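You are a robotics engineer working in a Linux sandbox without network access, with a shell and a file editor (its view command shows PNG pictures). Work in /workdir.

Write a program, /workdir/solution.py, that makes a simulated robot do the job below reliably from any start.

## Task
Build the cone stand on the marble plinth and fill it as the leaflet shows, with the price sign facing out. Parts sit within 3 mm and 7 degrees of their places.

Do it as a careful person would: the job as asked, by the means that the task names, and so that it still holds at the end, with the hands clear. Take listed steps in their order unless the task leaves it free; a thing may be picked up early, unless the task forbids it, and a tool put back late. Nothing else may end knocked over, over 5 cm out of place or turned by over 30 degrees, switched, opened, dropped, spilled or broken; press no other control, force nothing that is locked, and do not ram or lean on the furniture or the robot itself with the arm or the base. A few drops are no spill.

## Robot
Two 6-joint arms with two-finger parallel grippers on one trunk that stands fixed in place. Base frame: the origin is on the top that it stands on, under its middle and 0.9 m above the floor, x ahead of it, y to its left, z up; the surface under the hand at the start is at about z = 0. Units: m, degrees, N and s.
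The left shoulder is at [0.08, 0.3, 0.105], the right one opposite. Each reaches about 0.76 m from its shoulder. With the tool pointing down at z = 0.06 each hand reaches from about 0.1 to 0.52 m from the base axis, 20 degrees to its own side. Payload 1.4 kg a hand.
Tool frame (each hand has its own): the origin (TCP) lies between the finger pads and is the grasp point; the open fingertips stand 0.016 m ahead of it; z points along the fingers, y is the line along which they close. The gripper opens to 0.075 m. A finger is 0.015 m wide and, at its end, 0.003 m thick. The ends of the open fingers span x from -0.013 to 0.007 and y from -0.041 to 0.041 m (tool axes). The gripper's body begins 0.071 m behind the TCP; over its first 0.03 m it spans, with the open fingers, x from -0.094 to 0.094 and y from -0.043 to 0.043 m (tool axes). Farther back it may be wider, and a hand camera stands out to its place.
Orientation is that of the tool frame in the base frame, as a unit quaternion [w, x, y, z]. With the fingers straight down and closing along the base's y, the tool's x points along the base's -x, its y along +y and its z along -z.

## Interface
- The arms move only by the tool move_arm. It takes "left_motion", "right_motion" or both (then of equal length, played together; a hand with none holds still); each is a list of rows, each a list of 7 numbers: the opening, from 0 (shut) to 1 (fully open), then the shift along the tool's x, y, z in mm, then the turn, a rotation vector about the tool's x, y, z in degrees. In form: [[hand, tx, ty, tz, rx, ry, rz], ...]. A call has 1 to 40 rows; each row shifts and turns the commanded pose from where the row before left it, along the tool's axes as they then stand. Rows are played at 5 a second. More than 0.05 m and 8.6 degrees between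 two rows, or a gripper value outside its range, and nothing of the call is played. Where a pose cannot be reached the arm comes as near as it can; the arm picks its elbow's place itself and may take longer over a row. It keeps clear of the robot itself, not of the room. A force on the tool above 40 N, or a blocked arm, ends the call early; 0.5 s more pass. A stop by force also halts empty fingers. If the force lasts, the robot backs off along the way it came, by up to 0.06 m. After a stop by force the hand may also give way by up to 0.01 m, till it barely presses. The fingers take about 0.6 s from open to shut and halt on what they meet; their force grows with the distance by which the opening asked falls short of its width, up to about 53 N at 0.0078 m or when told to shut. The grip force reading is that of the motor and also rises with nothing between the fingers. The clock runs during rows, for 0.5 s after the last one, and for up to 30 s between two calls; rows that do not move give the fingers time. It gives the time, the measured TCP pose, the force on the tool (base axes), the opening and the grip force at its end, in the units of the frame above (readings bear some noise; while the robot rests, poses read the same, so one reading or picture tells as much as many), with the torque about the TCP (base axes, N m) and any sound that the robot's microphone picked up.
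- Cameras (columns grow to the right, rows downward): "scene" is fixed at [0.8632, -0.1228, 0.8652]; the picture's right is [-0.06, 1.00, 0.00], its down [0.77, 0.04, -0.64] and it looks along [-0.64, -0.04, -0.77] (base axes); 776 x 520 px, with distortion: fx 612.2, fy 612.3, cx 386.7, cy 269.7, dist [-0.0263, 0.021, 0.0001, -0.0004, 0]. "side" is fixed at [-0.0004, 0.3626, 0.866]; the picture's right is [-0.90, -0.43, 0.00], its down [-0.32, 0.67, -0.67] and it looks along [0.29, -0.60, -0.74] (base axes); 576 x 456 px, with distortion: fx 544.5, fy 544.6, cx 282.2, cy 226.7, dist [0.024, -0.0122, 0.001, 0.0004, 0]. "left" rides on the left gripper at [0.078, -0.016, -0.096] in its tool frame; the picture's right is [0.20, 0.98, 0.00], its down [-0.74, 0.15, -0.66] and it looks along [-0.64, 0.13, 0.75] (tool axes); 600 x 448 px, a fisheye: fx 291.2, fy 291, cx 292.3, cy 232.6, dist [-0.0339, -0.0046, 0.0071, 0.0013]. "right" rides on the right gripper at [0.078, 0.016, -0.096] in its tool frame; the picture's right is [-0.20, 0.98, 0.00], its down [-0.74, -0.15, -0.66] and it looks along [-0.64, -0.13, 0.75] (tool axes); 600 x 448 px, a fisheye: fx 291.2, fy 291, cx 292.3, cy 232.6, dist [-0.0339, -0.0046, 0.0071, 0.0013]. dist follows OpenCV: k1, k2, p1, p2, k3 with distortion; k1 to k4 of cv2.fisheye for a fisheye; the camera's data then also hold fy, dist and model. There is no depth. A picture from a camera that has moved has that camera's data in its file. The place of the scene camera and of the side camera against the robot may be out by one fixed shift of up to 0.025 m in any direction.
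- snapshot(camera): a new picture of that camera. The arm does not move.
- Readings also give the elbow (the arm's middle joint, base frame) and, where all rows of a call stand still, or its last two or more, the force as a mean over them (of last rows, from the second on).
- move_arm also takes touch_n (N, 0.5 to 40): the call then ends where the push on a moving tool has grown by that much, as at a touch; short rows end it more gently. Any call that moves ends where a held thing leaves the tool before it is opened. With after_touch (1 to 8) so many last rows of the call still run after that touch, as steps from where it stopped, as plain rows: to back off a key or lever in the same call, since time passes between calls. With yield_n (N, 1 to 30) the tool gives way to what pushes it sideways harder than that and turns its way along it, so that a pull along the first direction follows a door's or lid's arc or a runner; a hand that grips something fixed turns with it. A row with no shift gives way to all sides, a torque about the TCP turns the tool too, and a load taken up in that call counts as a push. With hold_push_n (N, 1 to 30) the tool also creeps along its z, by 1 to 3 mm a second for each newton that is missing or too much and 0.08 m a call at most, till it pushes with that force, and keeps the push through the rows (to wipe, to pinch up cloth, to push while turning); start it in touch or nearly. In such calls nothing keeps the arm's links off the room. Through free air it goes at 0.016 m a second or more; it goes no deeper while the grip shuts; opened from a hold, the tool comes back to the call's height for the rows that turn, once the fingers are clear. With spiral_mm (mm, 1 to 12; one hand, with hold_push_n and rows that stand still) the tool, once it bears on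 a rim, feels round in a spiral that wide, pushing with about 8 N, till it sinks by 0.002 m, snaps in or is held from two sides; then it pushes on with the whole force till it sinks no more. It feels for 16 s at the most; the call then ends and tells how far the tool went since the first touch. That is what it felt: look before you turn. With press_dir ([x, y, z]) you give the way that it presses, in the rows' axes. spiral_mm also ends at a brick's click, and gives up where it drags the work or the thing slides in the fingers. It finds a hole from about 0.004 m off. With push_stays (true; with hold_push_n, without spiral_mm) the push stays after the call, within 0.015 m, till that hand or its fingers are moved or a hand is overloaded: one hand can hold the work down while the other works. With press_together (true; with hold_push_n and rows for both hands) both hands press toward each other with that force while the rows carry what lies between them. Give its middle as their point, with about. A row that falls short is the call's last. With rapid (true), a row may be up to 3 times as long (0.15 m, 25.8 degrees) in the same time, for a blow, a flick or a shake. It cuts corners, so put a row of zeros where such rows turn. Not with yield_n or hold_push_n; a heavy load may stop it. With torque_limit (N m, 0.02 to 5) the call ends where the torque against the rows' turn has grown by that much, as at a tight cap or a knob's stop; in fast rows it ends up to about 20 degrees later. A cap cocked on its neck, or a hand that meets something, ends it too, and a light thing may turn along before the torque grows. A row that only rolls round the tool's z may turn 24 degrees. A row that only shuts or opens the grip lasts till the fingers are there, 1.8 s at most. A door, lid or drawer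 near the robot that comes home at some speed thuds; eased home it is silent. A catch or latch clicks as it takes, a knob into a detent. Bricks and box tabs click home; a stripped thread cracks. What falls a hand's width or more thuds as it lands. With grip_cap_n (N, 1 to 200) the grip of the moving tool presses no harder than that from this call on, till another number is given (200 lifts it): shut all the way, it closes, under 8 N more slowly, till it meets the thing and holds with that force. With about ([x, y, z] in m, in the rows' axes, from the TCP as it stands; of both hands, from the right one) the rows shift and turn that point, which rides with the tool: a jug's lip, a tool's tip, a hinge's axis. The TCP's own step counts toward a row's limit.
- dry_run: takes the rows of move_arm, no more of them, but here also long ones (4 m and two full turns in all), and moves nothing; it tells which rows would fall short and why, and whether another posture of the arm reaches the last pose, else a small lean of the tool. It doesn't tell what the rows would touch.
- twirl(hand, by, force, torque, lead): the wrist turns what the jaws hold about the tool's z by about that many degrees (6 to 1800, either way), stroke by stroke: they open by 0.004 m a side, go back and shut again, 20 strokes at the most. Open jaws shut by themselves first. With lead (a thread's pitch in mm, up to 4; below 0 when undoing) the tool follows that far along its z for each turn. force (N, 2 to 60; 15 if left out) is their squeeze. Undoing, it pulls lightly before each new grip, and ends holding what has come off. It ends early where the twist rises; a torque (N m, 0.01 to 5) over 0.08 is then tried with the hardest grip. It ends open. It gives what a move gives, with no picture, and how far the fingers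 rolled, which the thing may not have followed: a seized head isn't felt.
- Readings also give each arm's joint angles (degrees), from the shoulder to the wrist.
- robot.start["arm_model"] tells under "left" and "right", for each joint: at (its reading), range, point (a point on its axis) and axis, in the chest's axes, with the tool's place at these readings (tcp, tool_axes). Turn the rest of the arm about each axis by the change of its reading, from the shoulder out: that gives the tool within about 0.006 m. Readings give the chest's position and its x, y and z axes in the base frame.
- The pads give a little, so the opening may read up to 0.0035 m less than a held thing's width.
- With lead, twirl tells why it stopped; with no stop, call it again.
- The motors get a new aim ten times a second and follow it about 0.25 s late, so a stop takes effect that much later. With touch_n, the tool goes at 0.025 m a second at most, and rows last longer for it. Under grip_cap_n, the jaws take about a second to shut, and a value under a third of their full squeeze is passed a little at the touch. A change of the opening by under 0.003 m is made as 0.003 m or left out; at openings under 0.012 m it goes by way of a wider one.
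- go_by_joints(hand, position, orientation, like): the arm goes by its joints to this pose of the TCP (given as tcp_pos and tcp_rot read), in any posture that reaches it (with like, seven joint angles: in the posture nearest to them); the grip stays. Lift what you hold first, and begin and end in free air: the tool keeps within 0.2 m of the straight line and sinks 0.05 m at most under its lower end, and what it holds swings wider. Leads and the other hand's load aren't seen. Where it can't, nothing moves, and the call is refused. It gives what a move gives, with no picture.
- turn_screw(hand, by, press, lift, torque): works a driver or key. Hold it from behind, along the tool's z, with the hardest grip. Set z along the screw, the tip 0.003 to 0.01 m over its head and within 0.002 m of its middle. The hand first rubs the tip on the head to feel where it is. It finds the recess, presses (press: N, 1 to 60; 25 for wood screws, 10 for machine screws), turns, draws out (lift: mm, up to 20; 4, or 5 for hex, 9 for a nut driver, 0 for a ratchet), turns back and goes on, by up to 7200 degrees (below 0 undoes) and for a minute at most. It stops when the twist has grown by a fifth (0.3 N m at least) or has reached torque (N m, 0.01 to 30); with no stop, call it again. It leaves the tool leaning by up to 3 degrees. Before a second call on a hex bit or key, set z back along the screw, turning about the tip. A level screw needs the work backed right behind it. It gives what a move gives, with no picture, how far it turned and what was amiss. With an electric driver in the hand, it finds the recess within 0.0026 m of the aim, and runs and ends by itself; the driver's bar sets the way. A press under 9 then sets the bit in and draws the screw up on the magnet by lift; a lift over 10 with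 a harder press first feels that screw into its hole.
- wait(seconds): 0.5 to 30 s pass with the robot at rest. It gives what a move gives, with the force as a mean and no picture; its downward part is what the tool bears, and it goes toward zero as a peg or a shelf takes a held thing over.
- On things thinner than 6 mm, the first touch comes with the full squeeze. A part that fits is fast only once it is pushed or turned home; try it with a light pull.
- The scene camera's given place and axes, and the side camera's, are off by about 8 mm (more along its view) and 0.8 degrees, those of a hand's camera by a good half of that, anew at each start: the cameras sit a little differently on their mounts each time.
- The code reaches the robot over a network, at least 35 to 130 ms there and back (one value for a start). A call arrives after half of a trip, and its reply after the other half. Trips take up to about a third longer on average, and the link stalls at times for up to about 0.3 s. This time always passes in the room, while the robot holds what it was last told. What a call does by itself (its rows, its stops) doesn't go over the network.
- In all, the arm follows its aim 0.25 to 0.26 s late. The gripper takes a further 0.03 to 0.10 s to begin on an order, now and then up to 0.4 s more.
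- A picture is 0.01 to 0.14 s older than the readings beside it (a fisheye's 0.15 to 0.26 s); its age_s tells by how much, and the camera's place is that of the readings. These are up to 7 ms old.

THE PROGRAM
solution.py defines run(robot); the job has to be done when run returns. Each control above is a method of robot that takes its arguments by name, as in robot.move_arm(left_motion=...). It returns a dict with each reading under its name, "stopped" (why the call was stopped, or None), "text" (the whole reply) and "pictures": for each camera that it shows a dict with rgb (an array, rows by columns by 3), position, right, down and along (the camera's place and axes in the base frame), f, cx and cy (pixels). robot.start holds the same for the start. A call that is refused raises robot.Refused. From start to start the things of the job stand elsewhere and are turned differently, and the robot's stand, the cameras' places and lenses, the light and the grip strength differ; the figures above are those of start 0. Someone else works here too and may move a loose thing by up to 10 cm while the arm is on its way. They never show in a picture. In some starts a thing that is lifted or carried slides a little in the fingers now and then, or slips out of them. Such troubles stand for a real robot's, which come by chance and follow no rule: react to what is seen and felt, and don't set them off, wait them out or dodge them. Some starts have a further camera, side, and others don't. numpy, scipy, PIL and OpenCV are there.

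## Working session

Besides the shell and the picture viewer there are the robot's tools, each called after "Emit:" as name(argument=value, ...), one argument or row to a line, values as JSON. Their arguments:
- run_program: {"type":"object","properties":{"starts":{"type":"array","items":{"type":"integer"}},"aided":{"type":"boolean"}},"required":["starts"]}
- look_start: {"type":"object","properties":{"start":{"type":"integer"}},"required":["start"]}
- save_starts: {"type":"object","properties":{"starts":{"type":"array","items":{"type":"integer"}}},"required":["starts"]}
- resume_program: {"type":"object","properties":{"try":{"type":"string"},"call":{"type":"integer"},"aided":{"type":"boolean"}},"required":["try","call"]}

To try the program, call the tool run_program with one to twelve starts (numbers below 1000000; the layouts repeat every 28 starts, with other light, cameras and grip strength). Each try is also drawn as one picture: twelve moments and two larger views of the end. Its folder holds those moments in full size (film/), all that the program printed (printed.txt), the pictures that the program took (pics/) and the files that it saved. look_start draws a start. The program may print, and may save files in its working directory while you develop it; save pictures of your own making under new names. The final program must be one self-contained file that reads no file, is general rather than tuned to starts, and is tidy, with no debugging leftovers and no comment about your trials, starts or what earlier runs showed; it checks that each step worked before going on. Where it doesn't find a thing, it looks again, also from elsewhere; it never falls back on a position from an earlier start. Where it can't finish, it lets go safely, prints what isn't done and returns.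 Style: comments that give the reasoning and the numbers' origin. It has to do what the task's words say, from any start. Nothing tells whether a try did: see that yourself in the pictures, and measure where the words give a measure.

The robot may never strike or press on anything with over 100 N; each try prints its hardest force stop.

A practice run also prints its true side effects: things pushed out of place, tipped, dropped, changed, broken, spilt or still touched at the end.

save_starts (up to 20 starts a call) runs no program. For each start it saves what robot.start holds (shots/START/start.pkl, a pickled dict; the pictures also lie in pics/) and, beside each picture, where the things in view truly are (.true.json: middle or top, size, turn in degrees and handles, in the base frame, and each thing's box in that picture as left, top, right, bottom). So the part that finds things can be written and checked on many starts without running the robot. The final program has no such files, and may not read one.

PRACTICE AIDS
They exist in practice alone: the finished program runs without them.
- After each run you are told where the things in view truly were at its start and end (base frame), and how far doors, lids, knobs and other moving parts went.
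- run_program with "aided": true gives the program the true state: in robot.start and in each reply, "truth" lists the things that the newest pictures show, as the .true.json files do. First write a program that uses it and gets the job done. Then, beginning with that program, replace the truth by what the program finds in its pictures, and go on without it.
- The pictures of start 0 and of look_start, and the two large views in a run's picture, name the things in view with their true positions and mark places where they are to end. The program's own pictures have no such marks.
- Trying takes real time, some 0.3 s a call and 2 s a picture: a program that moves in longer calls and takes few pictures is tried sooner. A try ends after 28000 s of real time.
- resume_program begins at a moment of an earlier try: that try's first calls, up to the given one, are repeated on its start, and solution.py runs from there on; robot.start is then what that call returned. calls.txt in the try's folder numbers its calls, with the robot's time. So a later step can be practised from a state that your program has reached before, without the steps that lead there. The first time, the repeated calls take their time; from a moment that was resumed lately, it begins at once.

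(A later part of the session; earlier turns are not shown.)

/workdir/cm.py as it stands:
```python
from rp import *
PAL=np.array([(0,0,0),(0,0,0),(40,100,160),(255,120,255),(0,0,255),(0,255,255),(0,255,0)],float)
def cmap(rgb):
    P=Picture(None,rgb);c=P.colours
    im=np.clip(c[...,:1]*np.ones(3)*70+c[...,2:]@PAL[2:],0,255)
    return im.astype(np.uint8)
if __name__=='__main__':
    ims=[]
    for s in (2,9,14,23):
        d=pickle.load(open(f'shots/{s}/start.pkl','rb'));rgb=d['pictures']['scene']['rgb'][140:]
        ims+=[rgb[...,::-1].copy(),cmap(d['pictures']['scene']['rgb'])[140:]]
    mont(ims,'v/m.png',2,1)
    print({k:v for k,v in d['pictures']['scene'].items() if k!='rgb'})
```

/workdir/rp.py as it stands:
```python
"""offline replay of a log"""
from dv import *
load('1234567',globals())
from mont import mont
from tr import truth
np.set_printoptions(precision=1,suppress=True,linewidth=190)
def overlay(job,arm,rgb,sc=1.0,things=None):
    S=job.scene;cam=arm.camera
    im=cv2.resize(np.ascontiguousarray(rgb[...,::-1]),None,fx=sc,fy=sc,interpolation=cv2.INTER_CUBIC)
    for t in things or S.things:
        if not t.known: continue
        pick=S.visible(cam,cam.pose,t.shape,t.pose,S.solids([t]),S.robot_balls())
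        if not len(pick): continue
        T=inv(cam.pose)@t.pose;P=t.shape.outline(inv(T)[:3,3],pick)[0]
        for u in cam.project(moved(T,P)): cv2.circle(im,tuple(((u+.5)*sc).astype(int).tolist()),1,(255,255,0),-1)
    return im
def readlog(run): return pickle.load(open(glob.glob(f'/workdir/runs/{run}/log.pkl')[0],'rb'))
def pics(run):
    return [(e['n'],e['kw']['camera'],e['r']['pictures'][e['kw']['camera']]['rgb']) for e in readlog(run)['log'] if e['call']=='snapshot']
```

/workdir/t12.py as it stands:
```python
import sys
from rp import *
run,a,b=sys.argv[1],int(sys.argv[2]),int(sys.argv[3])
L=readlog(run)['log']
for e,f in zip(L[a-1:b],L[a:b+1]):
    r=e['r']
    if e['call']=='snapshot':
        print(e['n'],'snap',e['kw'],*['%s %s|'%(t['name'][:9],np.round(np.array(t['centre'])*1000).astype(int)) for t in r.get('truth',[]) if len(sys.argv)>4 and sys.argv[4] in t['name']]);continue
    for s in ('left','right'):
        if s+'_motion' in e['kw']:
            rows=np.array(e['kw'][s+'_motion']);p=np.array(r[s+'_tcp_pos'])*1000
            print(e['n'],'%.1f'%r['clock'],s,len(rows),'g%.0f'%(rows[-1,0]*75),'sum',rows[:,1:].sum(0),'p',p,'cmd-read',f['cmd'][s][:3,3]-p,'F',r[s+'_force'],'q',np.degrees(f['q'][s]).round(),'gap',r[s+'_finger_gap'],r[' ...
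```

View /workdir/v/m1.png

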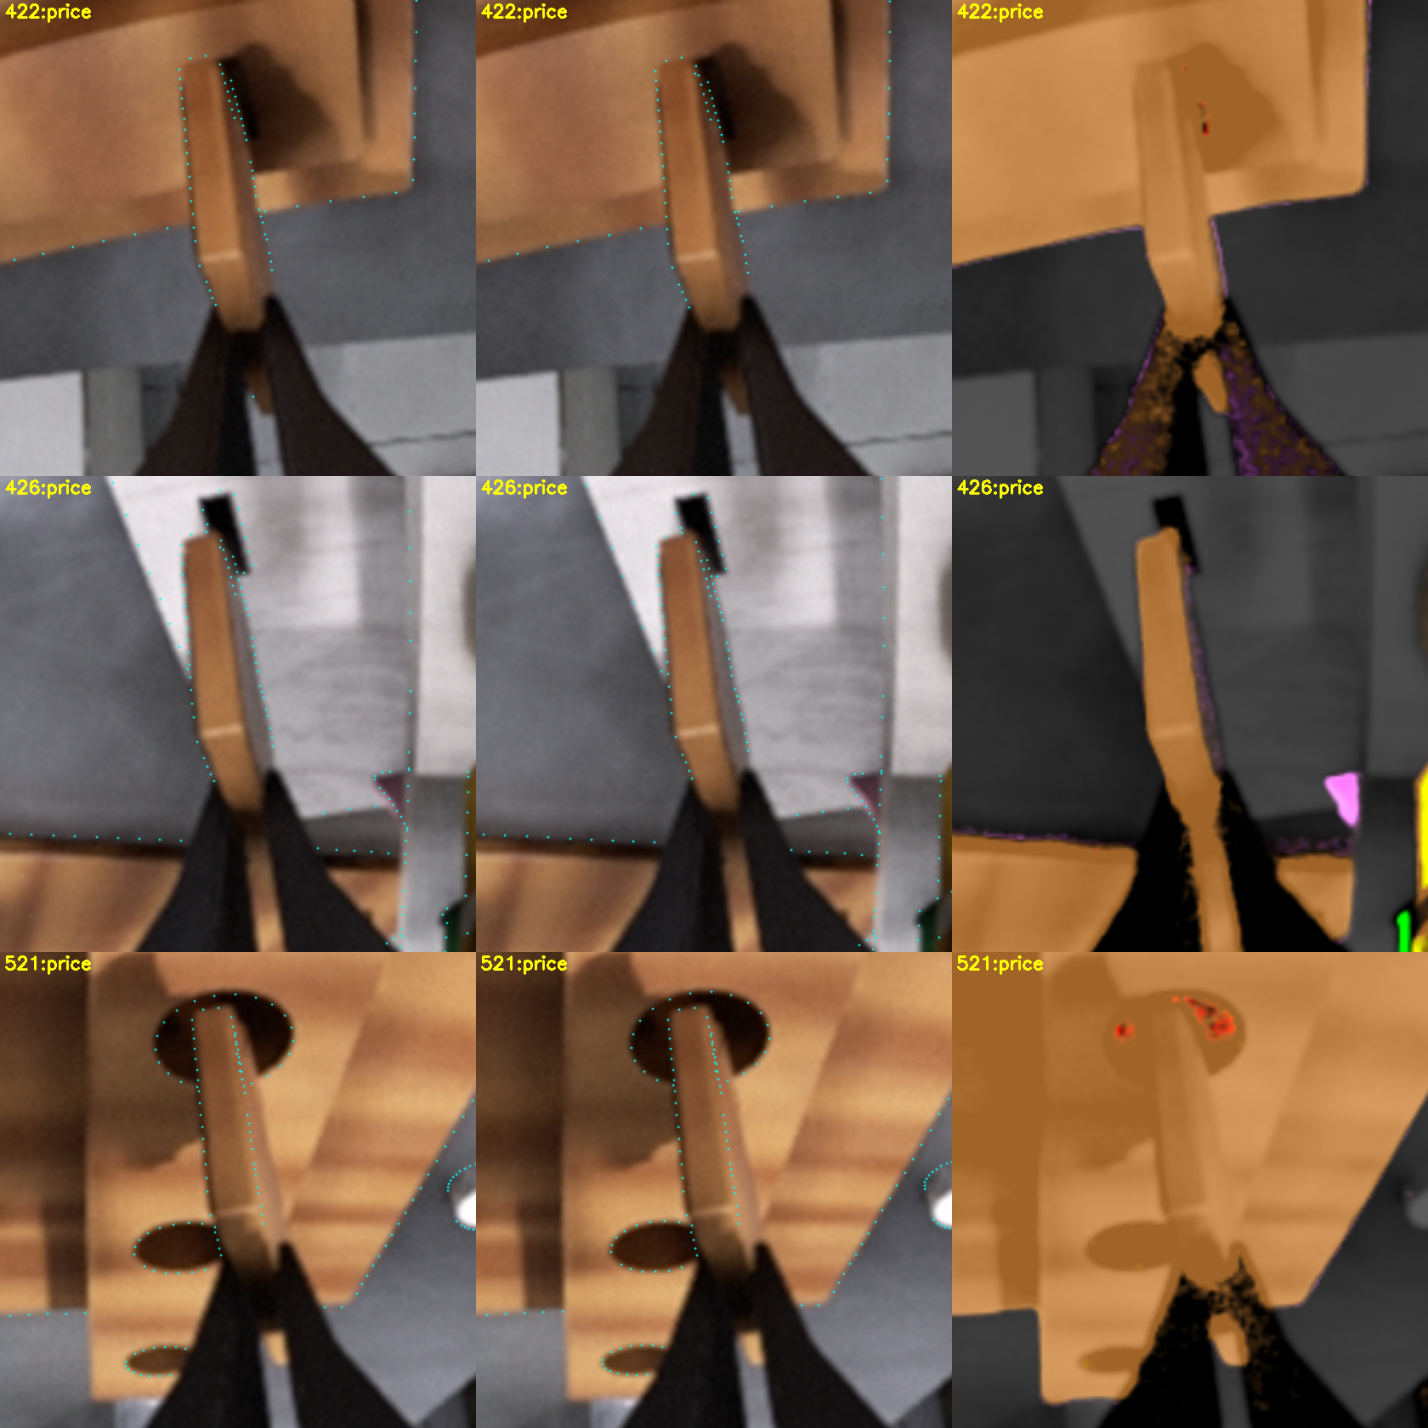

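View /workdir/v/m.png

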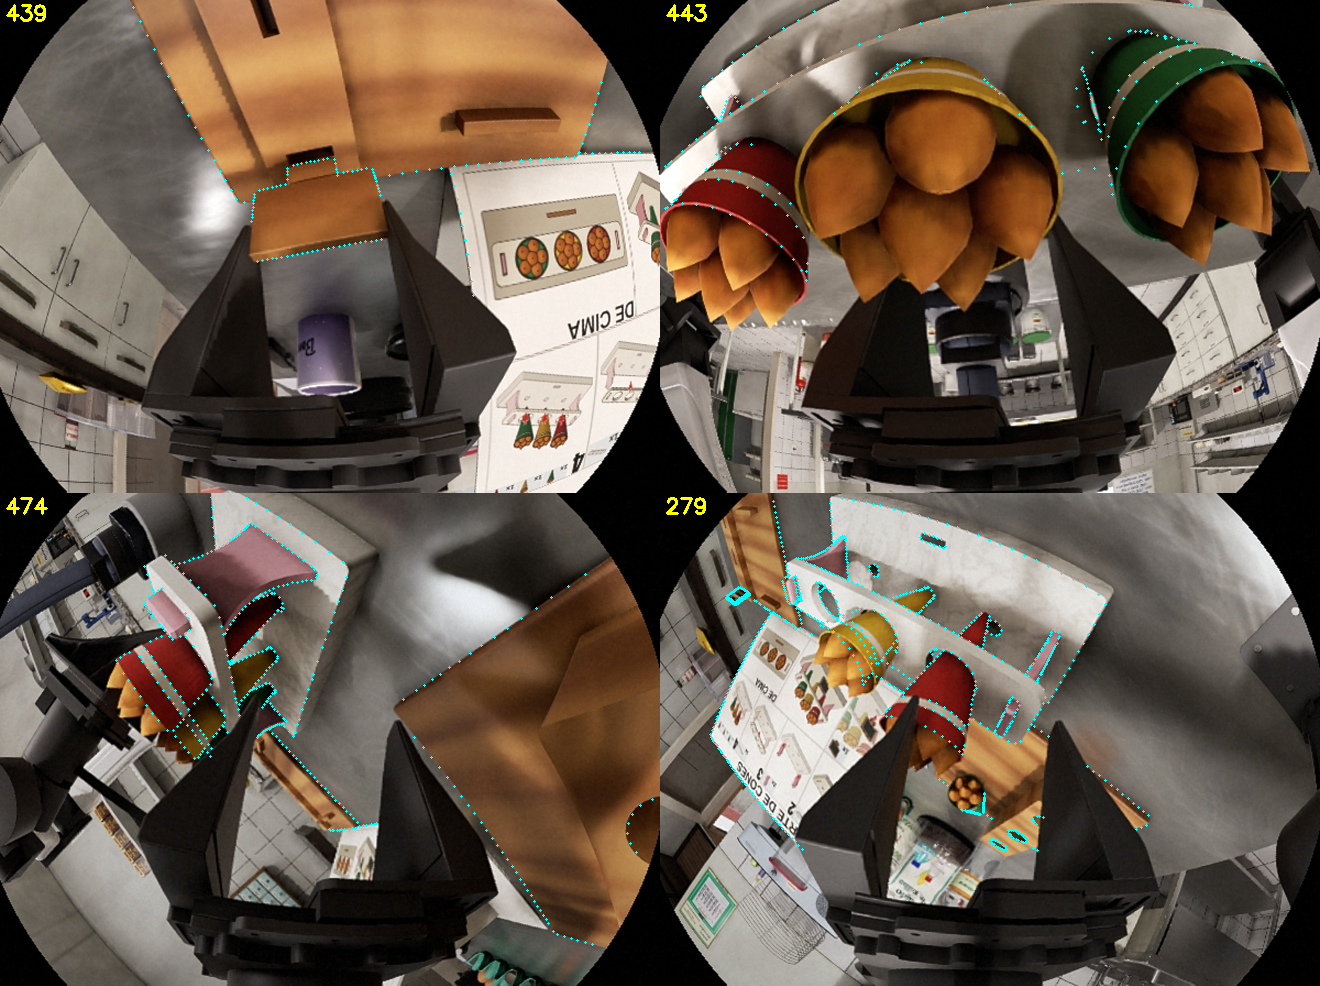

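```bash
cd /workdir && awk '/PICK price/{c++} c>=1' runs/011_start130/printed.txt | head -48 | cut -c1-200; sed -n '125,153p' runs/012_start214/printed.txt | cut -c1-200
```

```text
#320 965s PICK price sign right at [ 391.2 -522.8   36.9] grasp [-0.8  0.  17.9] y [0. 1. 0.] z [ 0.3  0.  -1. ] w 6.0 tool z [ 0.  -0.3 -1. ] lift 28
#324 980s look r prsi+55/67(1)
#326 982s look r prsi+48/56(5)
#331 987s look r prsi+65/68(4)
#334 991s look r prsi+38/44(1) local [ 4.  -0.5 19. ] | slid [ 0.  0.  0.  0. -0. -0.] sd [0.9 0.9 1.  0.4 1.1 0.5]
#334 991s   held gap 5.1 grip 55
#334 991s plan price sign -5.4 right via 0s
#334 991s PLACE price sign stopover [ 211.2 -539.3   36.9] release 0
#336 1000s look r pabo+90/94(3) prsi+43/46(3) | slid [-0.2  0.1  0.1 -0.   1.6 -1.3] sd [1.2 0.5 1.1 0.4 0.9 0.4]
#338 1001s look r pabo+93/98(6) prsi+41/44(0) | slid [-0.1  0.2  0.2 -0.1  1.6 -1.3] sd [1.2 0.5 1.1 0.3 0.8 0.3]
#341 1004s look r pabo+91/94(4) prsi+42/44(1) | slid [-0.2  0.1  0.  -0.1  1.5 -1.2] sd [1.2 0.5 1.1 0.3 0.7 0.3]
#344 1008s look r pabo+86/89(1) prsi+28/29(2) | slid [-0.3  0.1 -0.  -0.4  1.9 -0.6] sd [1.3 0.7 1.3 0.4 1.2 0.5]
#347 1012s look r prsi+49/58(1)
#349 1018s look r pl+61/61(1) prsi+105/130(4)
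#349 1018s plan price sign -3.4 right direct 0s
#349 1018s PICK price sign right at [ 210.4 -539.3   36.8] grasp [ 0.   3.2 29.1] y [1. 0. 0.] z [ 0.  -0.3 -1. ] w 57.0 tool z [ 0.  -0.3 -1. ] lift 28
#352 1026s look r prsi+57/68(1)
#355 1029s look r prsi+62/68(1)
#358 1032s look r prsi+56/68(2)
#361 1037s look r prsi+65/67(3) local [ 2.4 -0.1 28.2] | slid [0. 0. 0. 0. 0. 0.] sd [1.  0.8 0.7 0.5 0.6 0.8]
#361 1037s   held gap 56.8 grip 55
#361 1037s plan price sign 1.3 right direct 0s
#361 1037s PLACE price sign goal [135.3 -25.5  35.2] release 7
#361 !! no free way for the right arm
#361 1037s plan price sign -5.2 right direct 0s
#361 1037s PLACE price sign goal [135.3 -25.5  35.2] release 7
#361 !! no free way for the right arm
#361 1037s plan price sign -9.4 right via 1s
#361 1037s PLACE price sign stopover [ 390.7 -522.6   36.9] release 0
#364 1062s look r pabo+47/47(2) prsi+58/67(1) | slid [-0.2 -0.4  0.  -0.6  0.2 -0.3] sd [0.7 1.2 0.8 0.6 0.7 0.8]
#366 1064s look r pabo+46/47(1) prsi+60/66(1) | slid [-0.  -0.6 -0.1 -0.9  0.1 -0.5] sd [0.6 1.2 0.7 0.4 0.5 0.7]
#371 1068s look r pabo+47/47(1) prsi+59/66(0) | slid [ 0.  -0.5 -0.2 -1.   0.1 -0.5] sd [0.7 1.2 0.7 0.4 0.5 0.6]
#376 1073s look r pabo+46/47(1) prsi+60/66(0) | slid [ 0.1 -0.5 -0.2 -1.   0.  -0.5] sd [0.6 1.2 0.6 0.4 0.4 0.5]
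#378 1075s look r pabo+47/47(0) prsi+60/66(0) | slid [ 0.1 -0.5 -0.3 -0.9 -0.  -0.5] sd [0.6 1.2 0.6 0.4 0.4 0.5]
#381 1079s look r pabo+46/47(0) prsi+57/66(1) | slid [ 0.5 -0.4 -0.5 -0.9 -1.1 -0.6] sd [0.8 1.4 0.9 0.6 0.5 0.7]
#382 1081s WATCH
#386 1102s look l prsi+42/51(5) | slid [ 0.7 -0.3 -0.4 -0.7 -1.6 -0.4] sd [1.4 1.3 0.8 0.6 0.5 0.5]
#387 1102s look r pabo+43/47(0) prsi+64/67(3) | slid [ 0.5 -0.4 -0.3 -0.7 -1.1 -0.5] sd [0.7 1.2 0.6 0.4 0.4 0.4]
#388 1102s look l pabo+68/77(0) prsi+36/53(2) | slid [ 0.6 -0.4 -0.3 -0.7 -1.3 -0.4] sd [0.7 1.2 0.6 0.5 0.4 0.4]
#394 1108s look r pabo+44/47(0) prsi+46/66(1) | slid [ 0.6 -0.4 -0.4 -0.7 -1.5 -0.4] sd [0.7 1.3 0.6 0.4 0.3 0.4]
#395 1108s look l pabo+69/77(1) prsi+42/50(3) | slid [ 0.6 -0.3 -0.2 -0.6 -1.7 -0.4] sd [0.7 1.3 0.6 0.5 0.3 0.4]
#398 1112s look r pabo+43/45(1) prsi+48/50(1) | slid [-0.  -0.3  0.  -0.6 -0.5 -0.5] sd [0.9 1.5 0.9 0.8 0.5 0.6]
#399 1112s look l pabo+64/77(1) prsi+21/31(2) | slid [-0.2 -0.2  0.3 -0.3 -0.5 -0.2] sd [0.9 1.3 0.7 0.7 0.5 0.5]
#405 1137s look r prsi+64/69(1)
#407 1143s look r prsi+56/98(20)
#407 1143s plan price sign -7.4 right direct 1s
#407 1143s PICK price sign right at [ 391.  -522.9   37.3] grasp [ 6.2  0.  31.8] y [-0. -1. -0.] z [-0.5  0.  -0.9] w 5.0 tool z [ 0.1 -0.5 -0.9] lift 28
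#410 1149s look r prsi+48/68(2)
#264 829s plan red cone 0.3 left direct 1s
#264 829s PLACE red cone goal [188.5  44.2  73.1] release 10.0
#267 844s look l pl+54/61(2) reco?0/0(-1) | slid [ 0. -0.  0.  0. -0.  0.] sd [1.4 1.1 1.5 2.1 1.9 2.1] at [-1.8 -1.9 87.4 -0.   0.4 -0.3]
#269 846s look l pl+56/59(2) reco?0/0(-1) | slid [ 0. -0.  0.  0. -0.  0.] sd [1.4 1.1 1.5 2.1 1.9 2.1] at [-0.6  0.6 89.  -0.2  0.4  0.2]
#272 850s look l pl+38/42(1) reco?0/0(-1) | slid [ 0. -0.  0.  0. -0.  0.] sd [1.4 1.1 1.5 2.1 1.9 2.1] at [ 0.3  1.5 25.3  0.1  0.1  0.1]
#276 856s look l pl+39/47(4) sh?51/113(13)>76/109(239) reco-3/28(1)>15/50(54)>0/13(0) yeco?18/44(4)>18/28(54)
#279 871s look l pl+92/101(1) sh+60/127(10)>116/133(220) fiup+14/52(9)>49/57(256) seup?29/55(6)>45/49(62) reco+25/74(36)>68/74(50) yeco?51/73(47)>59/68(56)
#279 871s sits red cone False [ -5.7   1.6  10.8 -10.1 -13.4   0. ]
#279 !! the red cone has not stayed in its place
#282 885s look l grco+89/93(2)
#282 885s plan green cone 0.4 right direct 1s
#282 885s PICK green cone right at [514.4 108.7  27. ] grasp [ 2.1  0.  36.1] y [0. 1. 0.] z [-0.7  0.  -0.7] w 54.0 tool z [ 0.5  0.2 -0.8] lift 28
#289 923s look r grco?0/0(-1)
#291 925s look r grco?0/0(-1)
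#296 931s look r grco?0/0(-1)
#299 936s look r grco?0/0(-1) local [-20.8  -0.   29.3] | slid [-0. -0.  0. -0.  0.  0.] sd [1.1 1.2 1.1 2.  1.5 2. ]
#299 936s   held gap 49.9 grip 9
#299 936s plan green cone 0.1 right direct 1s
#299 936s PLACE green cone goal [195.2 -91.7  73.3] release 1.5
#303 957s look r pl+38/43(1) grco?0/0(-1) | slid [-0. -0.  0. -0.  0.  0.] sd [1.5 1.1 1.5 2.1 1.9 2.1] at [ 3.6  0.3 85.8  0.4 -0.9 -0.3]
#305 959s look r pl+38/43(1) grco?0/0(-1) | slid [-0. -0.  0. -0.  0.  0.] sd [1.5 1.1 1.5 2.1 1.9 2.1] at [-0.2  1.3 90.3 -0.4  0.  -0.3]
#308 963s look r pl+42/50(1) grco?0/0(-1) | slid [-0. -0.  0. -0.  0.  0.] sd [1.5 1.1 1.5 2.1 1.9 2.1] at [-0.5  0.5 24.9  0.   0.2 -0.1]
#312 970s look r pl+63/78(0) seup?14/33(6)>1/17(3) yeco+13/39(6)>42/50(70) grco?0/0(-1)
#315 981s look r pl+69/81(10) seup+21/46(14)>42/47(230) grco+54/69(9)
#317 987s look r pl+52/64(3) grco+49/60(0)
#321 1012s look r pl+74/81(1) grco+48/60(0)
#321 1012s sits green cone False [-4.3 -1.5 -0.2  0.4 -3.5  0. ]
#321 !! the green cone has not stayed in its place
#328 1054s look l pl+71/78(4) reco+77/79(4)
```

```bash
cd /workdir && for s in 204 198 217; do echo == $s; grep -E '!!|plan|sits|DET|TEXT|WATCH' runs/012_start$s/printed.txt | cut -c1-170; done
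```

```text
== 204
#7 36s look s DET[pl [255.9  64.8   0. ] 158/161] DET[pabo [ 326.  -242.8   -0. ] 98/120] DET[cobo [413.2 358.9  -0. ] 131/138] DET[le [562.  -14.9   0. ] 154/155] DET[re
#26 118s look l pl+156/156(0) cobo+137/141(1) DET[boca [382.4 512.4  -0. ] 33/39]
#53 245s plan first upright 0.0 right direct 0s
#65 263s plan first upright 0.0 right direct 0s
#88 326s sits first upright True [-0.3  0.  -0.7  0.1 -0.1  0.3]
#92 346s plan second upright 0.6 left direct 0s
#106 384s plan second upright 0.1 left direct 0s
#123 419s sits second upright True [-0.3 -0.1 -0.3  0.5 -0.   0. ]
#129 453s plan shelf 0.0 right direct 0s
#140 470s plan shelf 0.0 right direct 0s
#169 539s sits shelf True [-0.1 -0.6  0.1  0.   0.1  0.1]
#172 555s plan yellow cone 0.1 left direct 1s
#185 582s plan yellow cone 0.1 left direct 1s
#200 622s sits yellow cone True [-0.4 -1.2 -0.   0.1  0.   0. ]
#202 627s plan red cone 0.2 left direct 1s
#213 649s plan red cone 0.1 left direct 1s
#227 681s sits red cone True [ 0.1 -0.3 -1.1 -0.7 -0.2  0. ]
#229 690s plan green cone 3.8 left via 2s
#243 710s plan green cone 3.1 left via 2s
#261 772s plan green cone 0.2 right direct 1s
#273 795s plan green cone 0.1 right direct 1s
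#291 853s sits green cone True [-0.2 -0.4 -0.3 -0.5  0.1 -0. ]
#296 876s plan price sign 8.7 right via 4s
#307 904s plan price sign 8.7 right via 4s
#323 944s plan price sign 5.6 right direct 0s
#336 970s plan price sign 2.9 right direct 0s
#339 985s WATCH
#372 1065s sits price sign True [ 0.5 -0.5 -0.1 -0.4 -0.4  0.1]
#384 1114s sits first upright True [ 0.4  0.6 -1.2 -0.3  0.3 -0.2]
== 198
#7 38s look s DET[pl [254.3  25.5  -0. ] 170/170] DET[cobo [384.7 365.7  -0. ] 164/179] DET[yeco [337.6 491.4  20. ] 87/103] DET[grco [354.5 267.   18.8] 91/93]
#10 54s look l pl+156/156(4) DET[pabo [ 282.6 -233.3   -0. ] 66/91] DET[le [526.5 -15.5   0. ] 103/116]
#30 139s look l pl+56/56(0) DET[reco [564.4 345.5  66. ] 87/95]
#77 369s plan first upright 0.0 right direct 0s
#90 394s plan first upright 0.0 right direct 0s
#111 461s sits first upright True [ 0.  -0.3 -0.4 -0.  -0.5  0.8]
#116 487s plan second upright 0.6 left direct 0s
#129 523s plan second upright 0.1 left direct 0s
#146 558s sits second upright True [ 0.3  0.5 -0.1  0.2 -0.  -0.3]
#151 587s plan shelf 0.0 right direct 0s
#162 607s plan shelf 0.0 right direct 0s
#189 671s sits shelf True [ 0.2  0.3  0.1 -0.   0.  -0.1]
#192 683s plan yellow cone 0.1 left direct 1s
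#204 705s plan yellow cone 0.1 left direct 1s
#220 751s sits yellow cone True [ 1.1  0.  -0.  -0.1  0.1  0. ]
#222 760s plan red cone 0.1 left direct 1s
#235 788s plan red cone 0.0 left direct 1s
#249 833s sits red cone True [-0.3 -0.6 -0.4 -0.6 -0.1 -0. ]
#252 845s plan green cone 0.1 left direct 1s
#263 867s plan green cone 0.3 left direct 1s
#279 927s sits green cone True [-0.6  0.1 -0.5 -0.9 -0.5 -0. ]
#283 948s plan price sign 4.7 right via 1s
#294 968s plan price sign 3.5 right via 0s
#309 1002s plan price sign 0.1 left direct 0s
#326 1047s plan price sign 0.1 left direct 0s
#344 1088s WATCH
#365 1133s sits price sign True [-0.3 -0.6 -0.2 -1.5 -0.3 -1.5]
== 217
#7 38s look s DET[pl [334.6 186.4   0. ] 158/170] DET[cobo [400.2 485.1  -0. ] 152/178] DET[reco [545.1 403.1  22.4] 95/97] DET[yeco [305.4 419.6  28.9] 94/102] DET[grco 
#13 71s look r pl+157/157(3) reco?51/93(0)>52/93(1) DET[le [553.   83.7  -0. ] 118/131]
#18 96s look l pl+104/105(2) DET[pabo [ 313.5 -142.8   -0. ] 57/81]
#31 154s look l pl-23/148(4)>26/146(13)>28/143(245) DET[pl [289.1 168.2   0. ] 112/114]
#45 217s look l cobo+132/139(4) DET[boca [374.5 620.   -0. ] 25/29]
#67 321s plan second upright 0.2 right direct 0s
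#78 344s plan second upright 0.1 right direct 0s
#81 358s WATCH
#113 442s sits second upright True [-0.3  0.  -0.6 -0.2 -0.4  0.2]
#119 473s plan first upright 5.4 right via 1s
#130 496s plan first upright 5.4 right via 1s
#146 526s plan first upright 2.3 left direct 0s
#161 567s plan first upright 0.5 left direct 0s
#182 605s WATCH
#227 686s sits first upright True [-0.5  0.2 -0.3 -0.1 -0.1 -0.6]
#231 708s plan shelf 0.0 left direct 0s
#250 757s plan shelf 0.0 left direct 0s
#274 799s sits shelf True [-0.2 -0.2  0.1 -0.   0.  -0. ]
#277 809s plan yellow cone 3.1 left via 2s
#289 831s plan yellow cone 3.1 left via 2s
#300 859s plan yellow cone 0.1 left direct 2s
#313 889s plan yellow cone 0.1 left direct 1s
#329 937s sits yellow cone True [-0.1 -0.2  0.4 -0.1 -0.3  0. ]
#332 953s plan red cone 0.7 left direct 1s
#344 979s plan red cone 0.4 left direct 1s
#359 1016s sits red cone True [-0.6 -1.  -0.1 -0.7  0.8 -0.1]
#362 1029s plan green cone 0.5 left direct 1s
#374 1054s plan green cone 0.1 left direct 1s
#389 1101s sits green cone True [ 0.4  0.7 -0.  -0.2 -0.2 -0. ]
#394 1125s plan price sign 4.9 right direct 0s
#407 1145s plan price sign 2.9 right direct 0s
#410 1161s WATCH
#427 1178s WATCH
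#455 1274s sits price sign True [-0.2 -0.1 -0.5 -0.4  0.1 -0.2]
```

```bash
cd /workdir && export OMP_NUM_THREADS=1 OPENBLAS_NUM_THREADS=1; sed -n '118,125p' runs/012_start214/printed.txt | cut -c1-200; python t12.py 012_start214 258 276 | cut -c1-200;python t12.py 012_start214 292 312 | cut -c1-200; python sh.py 012_start214 258 264 272 276 289 296 299 308 312
```

```text
#252 810s plan red cone 1.1 left direct 1s
#252 810s PICK red cone left at [421.  283.7  26.3] grasp [ 2.6  0.  45.5] y [0. 1. 0.] z [-0.9  0.  -0.5] w 55.0 tool z [ 0.4  0.1 -0.9] lift 28
#255 818s look l reco+57/66(1)
#258 821s look l reco+35/60(1)>43/60(5)
#261 824s look l reco?0/0(-1)
#264 829s look l reco?0/0(-1) local [-39.2  -0.   23.3] | slid [ 0. -0.  0.  0. -0.  0.] sd [1.1 1.2 1.1 2.  1.5 2. ]
#264 829s   held gap 54.1 grip 9
#264 829s plan red cone 0.3 left direct 1s
258 snap {'camera': 'left'}
259 822.8 left 6 g67 sum [-2.5 -0.3 23.2  0.3  0.4  0.2] p [397.9 255.1  43. ] cmd-read [-0.2  1.  -2. ] F [-0.1, 0.0, 0.2] q [ -5.   2.  33. -58.   7.  59.] gap 0.0671 None {}
260 824.0 left 3 g67 sum [ 1.2  1.9  2.2 -0.3  0.3  0.1] p [397.4 255.5  39.4] cmd-read [-0.9  1.  -1.3] F [-0.1, 0.4, -0.1] q [ -5.   3.  33. -59.   7.  59.] gap 0.0671 None {}
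261 snap {'camera': 'left'}
262 826.4 left 4 g0 sum [ 0.  0.  0.  0. -0. -0.] p [397.  255.3  38.2] cmd-read [-0.5  1.2 -0.1] F [0.6, -0.1, 1.1] q [ -4.   3.  34. -59.   7.  59.] gap 0.0541 None {'grip_cap_n': 14}
263 829.0 left 10 g0 sum [ -8.1  -7.7 -25.7  -0.    0.    0. ] p [394.9 256.1  59.9] cmd-read [1.7 0.3 6.2] F [0.1, -0.6, -2.0] q [ -4.   2.  29. -52.   7.  59.] gap 0.0541 None {}
264 snap {'camera': 'left'}
265 838.9 left 40 g0 sum [ 341.2  -34.5 -132.9    9.9   71.4  -12.9] p [150.5  43.6 262.9] cmd-read [-2.5 -1.5  5. ] F [0.0, 0.3, -1.5] q [-34. -21.  26. -25. -55.  89.] gap 0.0541 None {}
266 844.5 left 25 g0 sum [-59.9 -38.7  -4.9  -2.2   4.9 -24.1] p [191.9  49.4 207.6] cmd-read [ 1.1 -0.9  2.7] F [-0.9, -0.1, -0.4] q [-26.  -8.  31. -21. -60.  90.] gap 0.0541 None {}
267 snap {'camera': 'left'}
268 846.1 left 3 g0 sum [ 2.6 -2.3 -1.   0.3  0.4  0.1] p [194.5  48.1 209.3] cmd-read [ 0.4 -1.   3.7] F [-0.7, -0.2, -1.6] q [-26.  -8.  30. -22. -60.  91.] gap 0.0541 None {}
269 snap {'camera': 'left'}
270 849.2 left 11 g0 sum [-54.4  -0.5  31.7  -0.    0.2   0.4] p [195.9  47.  149.1] cmd-read [-2.2 -0.6  0.9] F [0.1, -0.5, 0.2] q [-26.  -4.  41. -38. -60.  92.] gap 0.0541 None {}
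271 850.4 left 3 g0 sum [-2.   3.   2.2 -0.7  0.  -0.4] p [193.8  47.1 145.9] cmd-read [-3.2 -0.2  1.4] F [-1.0, 0.8, -0.8] q [-27.  -4.  42. -37. -60.  91.] gap 0.0541 None {}
272 snap {'camera': 'left'}
273 852.5 left 6 g0 sum [-13.2   1.    7.9  -0.1   0.1  -0. ] p [190.1  47.2 134.3] cmd-read [-1.1 -0.1 -2.3] F [1.3, 0.9, 1.6] q [-27.  -3.  45. -41. -61.  91.] gap 0.0541 None {}
274 854.1 left 4 g62 sum [-0.  0. -0.  0. -0. -0.] p [189.4  47.2 132.8] cmd-read [-0.4 -0.1 -0.8] F [0.7, 0.5, 0.3] q [-27.  -3.  45. -42. -61.  92.] gap 0.0621 None {}
275 856.5 left 9 g62 sum [ -1.2   0.3 -44.7  -0.1  -0.3  -0.1] p [205.8  81.9 153.9] cmd-read [ 1.1  0.7 -1.3] F [-1.3, -0.9, -0.1] q [-17.   0.  37. -21. -60.  72.] gap 0.0621 None {}
276 snap {'camera': 'left'}
292 927.2 right 6 g66 sum [-0.3  0.7 24.8  0.1 -0.5 -0.1] p [482.6 104.5  43.1] cmd-read [ 0.6  1.1 -2.5] F [-2.7, -1.2, -1.2] q [ 45.  56. -46. -42. -11. -26.] gap 0.0663 None {}
293 928.4 right 3 g66 sum [ 0.3  1.5  0.7 -0.2 -0.2 -0.2] p [483.9 107.3  41.9] cmd-read [-1.  -0.2 -1.9] F [1.0, 1.2, 0.2] q [ 45.  57. -47. -42. -11. -26.] gap 0.0663 None {}
294 929.6 right 3 g66 sum [ 1.2 -0.7 -1.6 -0.   0.1 -0.1] p [480.9 104.5  35.7] cmd-read [0.4 1.3 4.9] F [2.4, 1.9, 1.1] q [ 45.  56. -45. -43. -11. -26.] gap 0.0663 None {}
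295 931.0 right 4 g66 sum [-5.2  1.7 -4.5 -0.4 -0.6 -0. ] p [483.  105.7  44.4] cmd-read [-0.3  1.7  2.9] F [-1.2, -1.4, -0.6] q [ 45.  56. -46. -42. -11. -26.] gap 0.0663 None {}
296 snap {'camera': 'right'}
297 933.6 right 4 g0 sum [-0.  0. -0. -0.  0. -0.] p [483.7 106.5  46. ] cmd-read [-1.   0.9  1.3] F [-2.1, -2.6, 0.0] q [ 45.  56. -46. -43. -11. -26.] gap 0.0499 None {'grip_cap_n': 14}
298 936.0 right 9 g0 sum [-15.6   1.9 -23.1   0.    0.   -0. ] p [482.5 103.6  71.3] cmd-read [0.4 3.1 4. ] F [-7.1, -8.4, -3.4] q [ 45.  58. -55. -34. -11. -26.] gap 0.0499 None {}
299 snap {'camera': 'right'}
300 946.0 right 40 g0 sum [ -10.6   22.9 -204.4  -14.8    3.5   30. ] p [370.9  54.5 221.6] cmd-read [-1.3  0.2  5.9] F [1.8, 2.2, 2.0] q [ 42.  19. -22. -35.   8. -50.] gap 0.0499 None {}
301 954.5 right 40 g0 sum [  57.3 -192.9  -80.     9.4   32.2   69.6] p [212.4 -94.4 206.5] cmd-read [-1.8  0.6  3. ] F [1.8, 1.2, -0.3] q [ 19. -17.  27. -16.  42. -88.] gap 0.0486 None {}
302 957.3 right 11 g0 sum [-3.1 -6.5  2.8  2.6  3.1 11.2] p [204.3 -98.7 199.7] cmd-read [0.5 1.7 3.5] F [-1.5, -1.1, -1.1] q [ 17. -17.  31. -14.  45. -94.] gap 0.0486 None {}
303 snap {'camera': 'right'}
304 958.9 right 3 g0 sum [ 5.   0.3 -0.9  0.4  1.  -0.1] p [205.9 -95.5 204. ] cmd-read [-1.3  1.4  3.4] F [-0.2, 0.7, -1.2] q [ 18. -17.  30. -13.  46. -95.] gap 0.0486 None {}
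305 snap {'camera': 'right'}
306 962.1 right 12 g0 sum [-46.6   1.2  44.4  -0.   -0.1  -0.5] p [203.9 -95.7 142.7] cmd-read [-1.4  1.8  0.4] F [1.0, 0.4, -0.4] q [ 18. -15.  43. -28.  46. -94.] gap 0.0486 None {}
307 963.3 right 3 g0 sum [-2.1  0.3  2.2 -0.3 -0.2 -0.1] p [204.6 -94.9 139. ] cmd-read [-2.   1.3  1.1] F [1.3, -0.5, -0.3] q [ 18. -15.  44. -29.  47. -95.] gap 0.0486 None {}
308 snap {'camera': 'right'}
309 965.8 right 8 g0 sum [-17.1   0.2  16.    0.1  -0.2  -0. ] p [203.  -95.  117.1] cmd-read [-1.1  1.1 -0.5] F [0.3, 0.9, -0.5] q [ 18. -14.  48. -35.  46. -95.] gap 0.0486 None {}
310 967.4 right 4 g57 sum [-0. -0. -0.  0. -0. -0.] p [203.1 -95.2 117. ] cmd-read [-1.2  1.3 -0.4] F [-0.3, -0.3, 0.6] q [ 18. -14.  48. -35.  47. -94.] gap 0.0567 None {}
311 969.8 right 9 g57 sum [ -0.2   0.9 -44.6  -0.2  -0.4   0.1] p [ 211.  -124.5  147.1] cmd-read [ 1.4 -0.2  0. ] F [0.1, 0.5, -0.4] q [  9. -13.  40. -19.  46. -81.] gap 0.0567 None {}
312 snap {'camera': 'right'}
```

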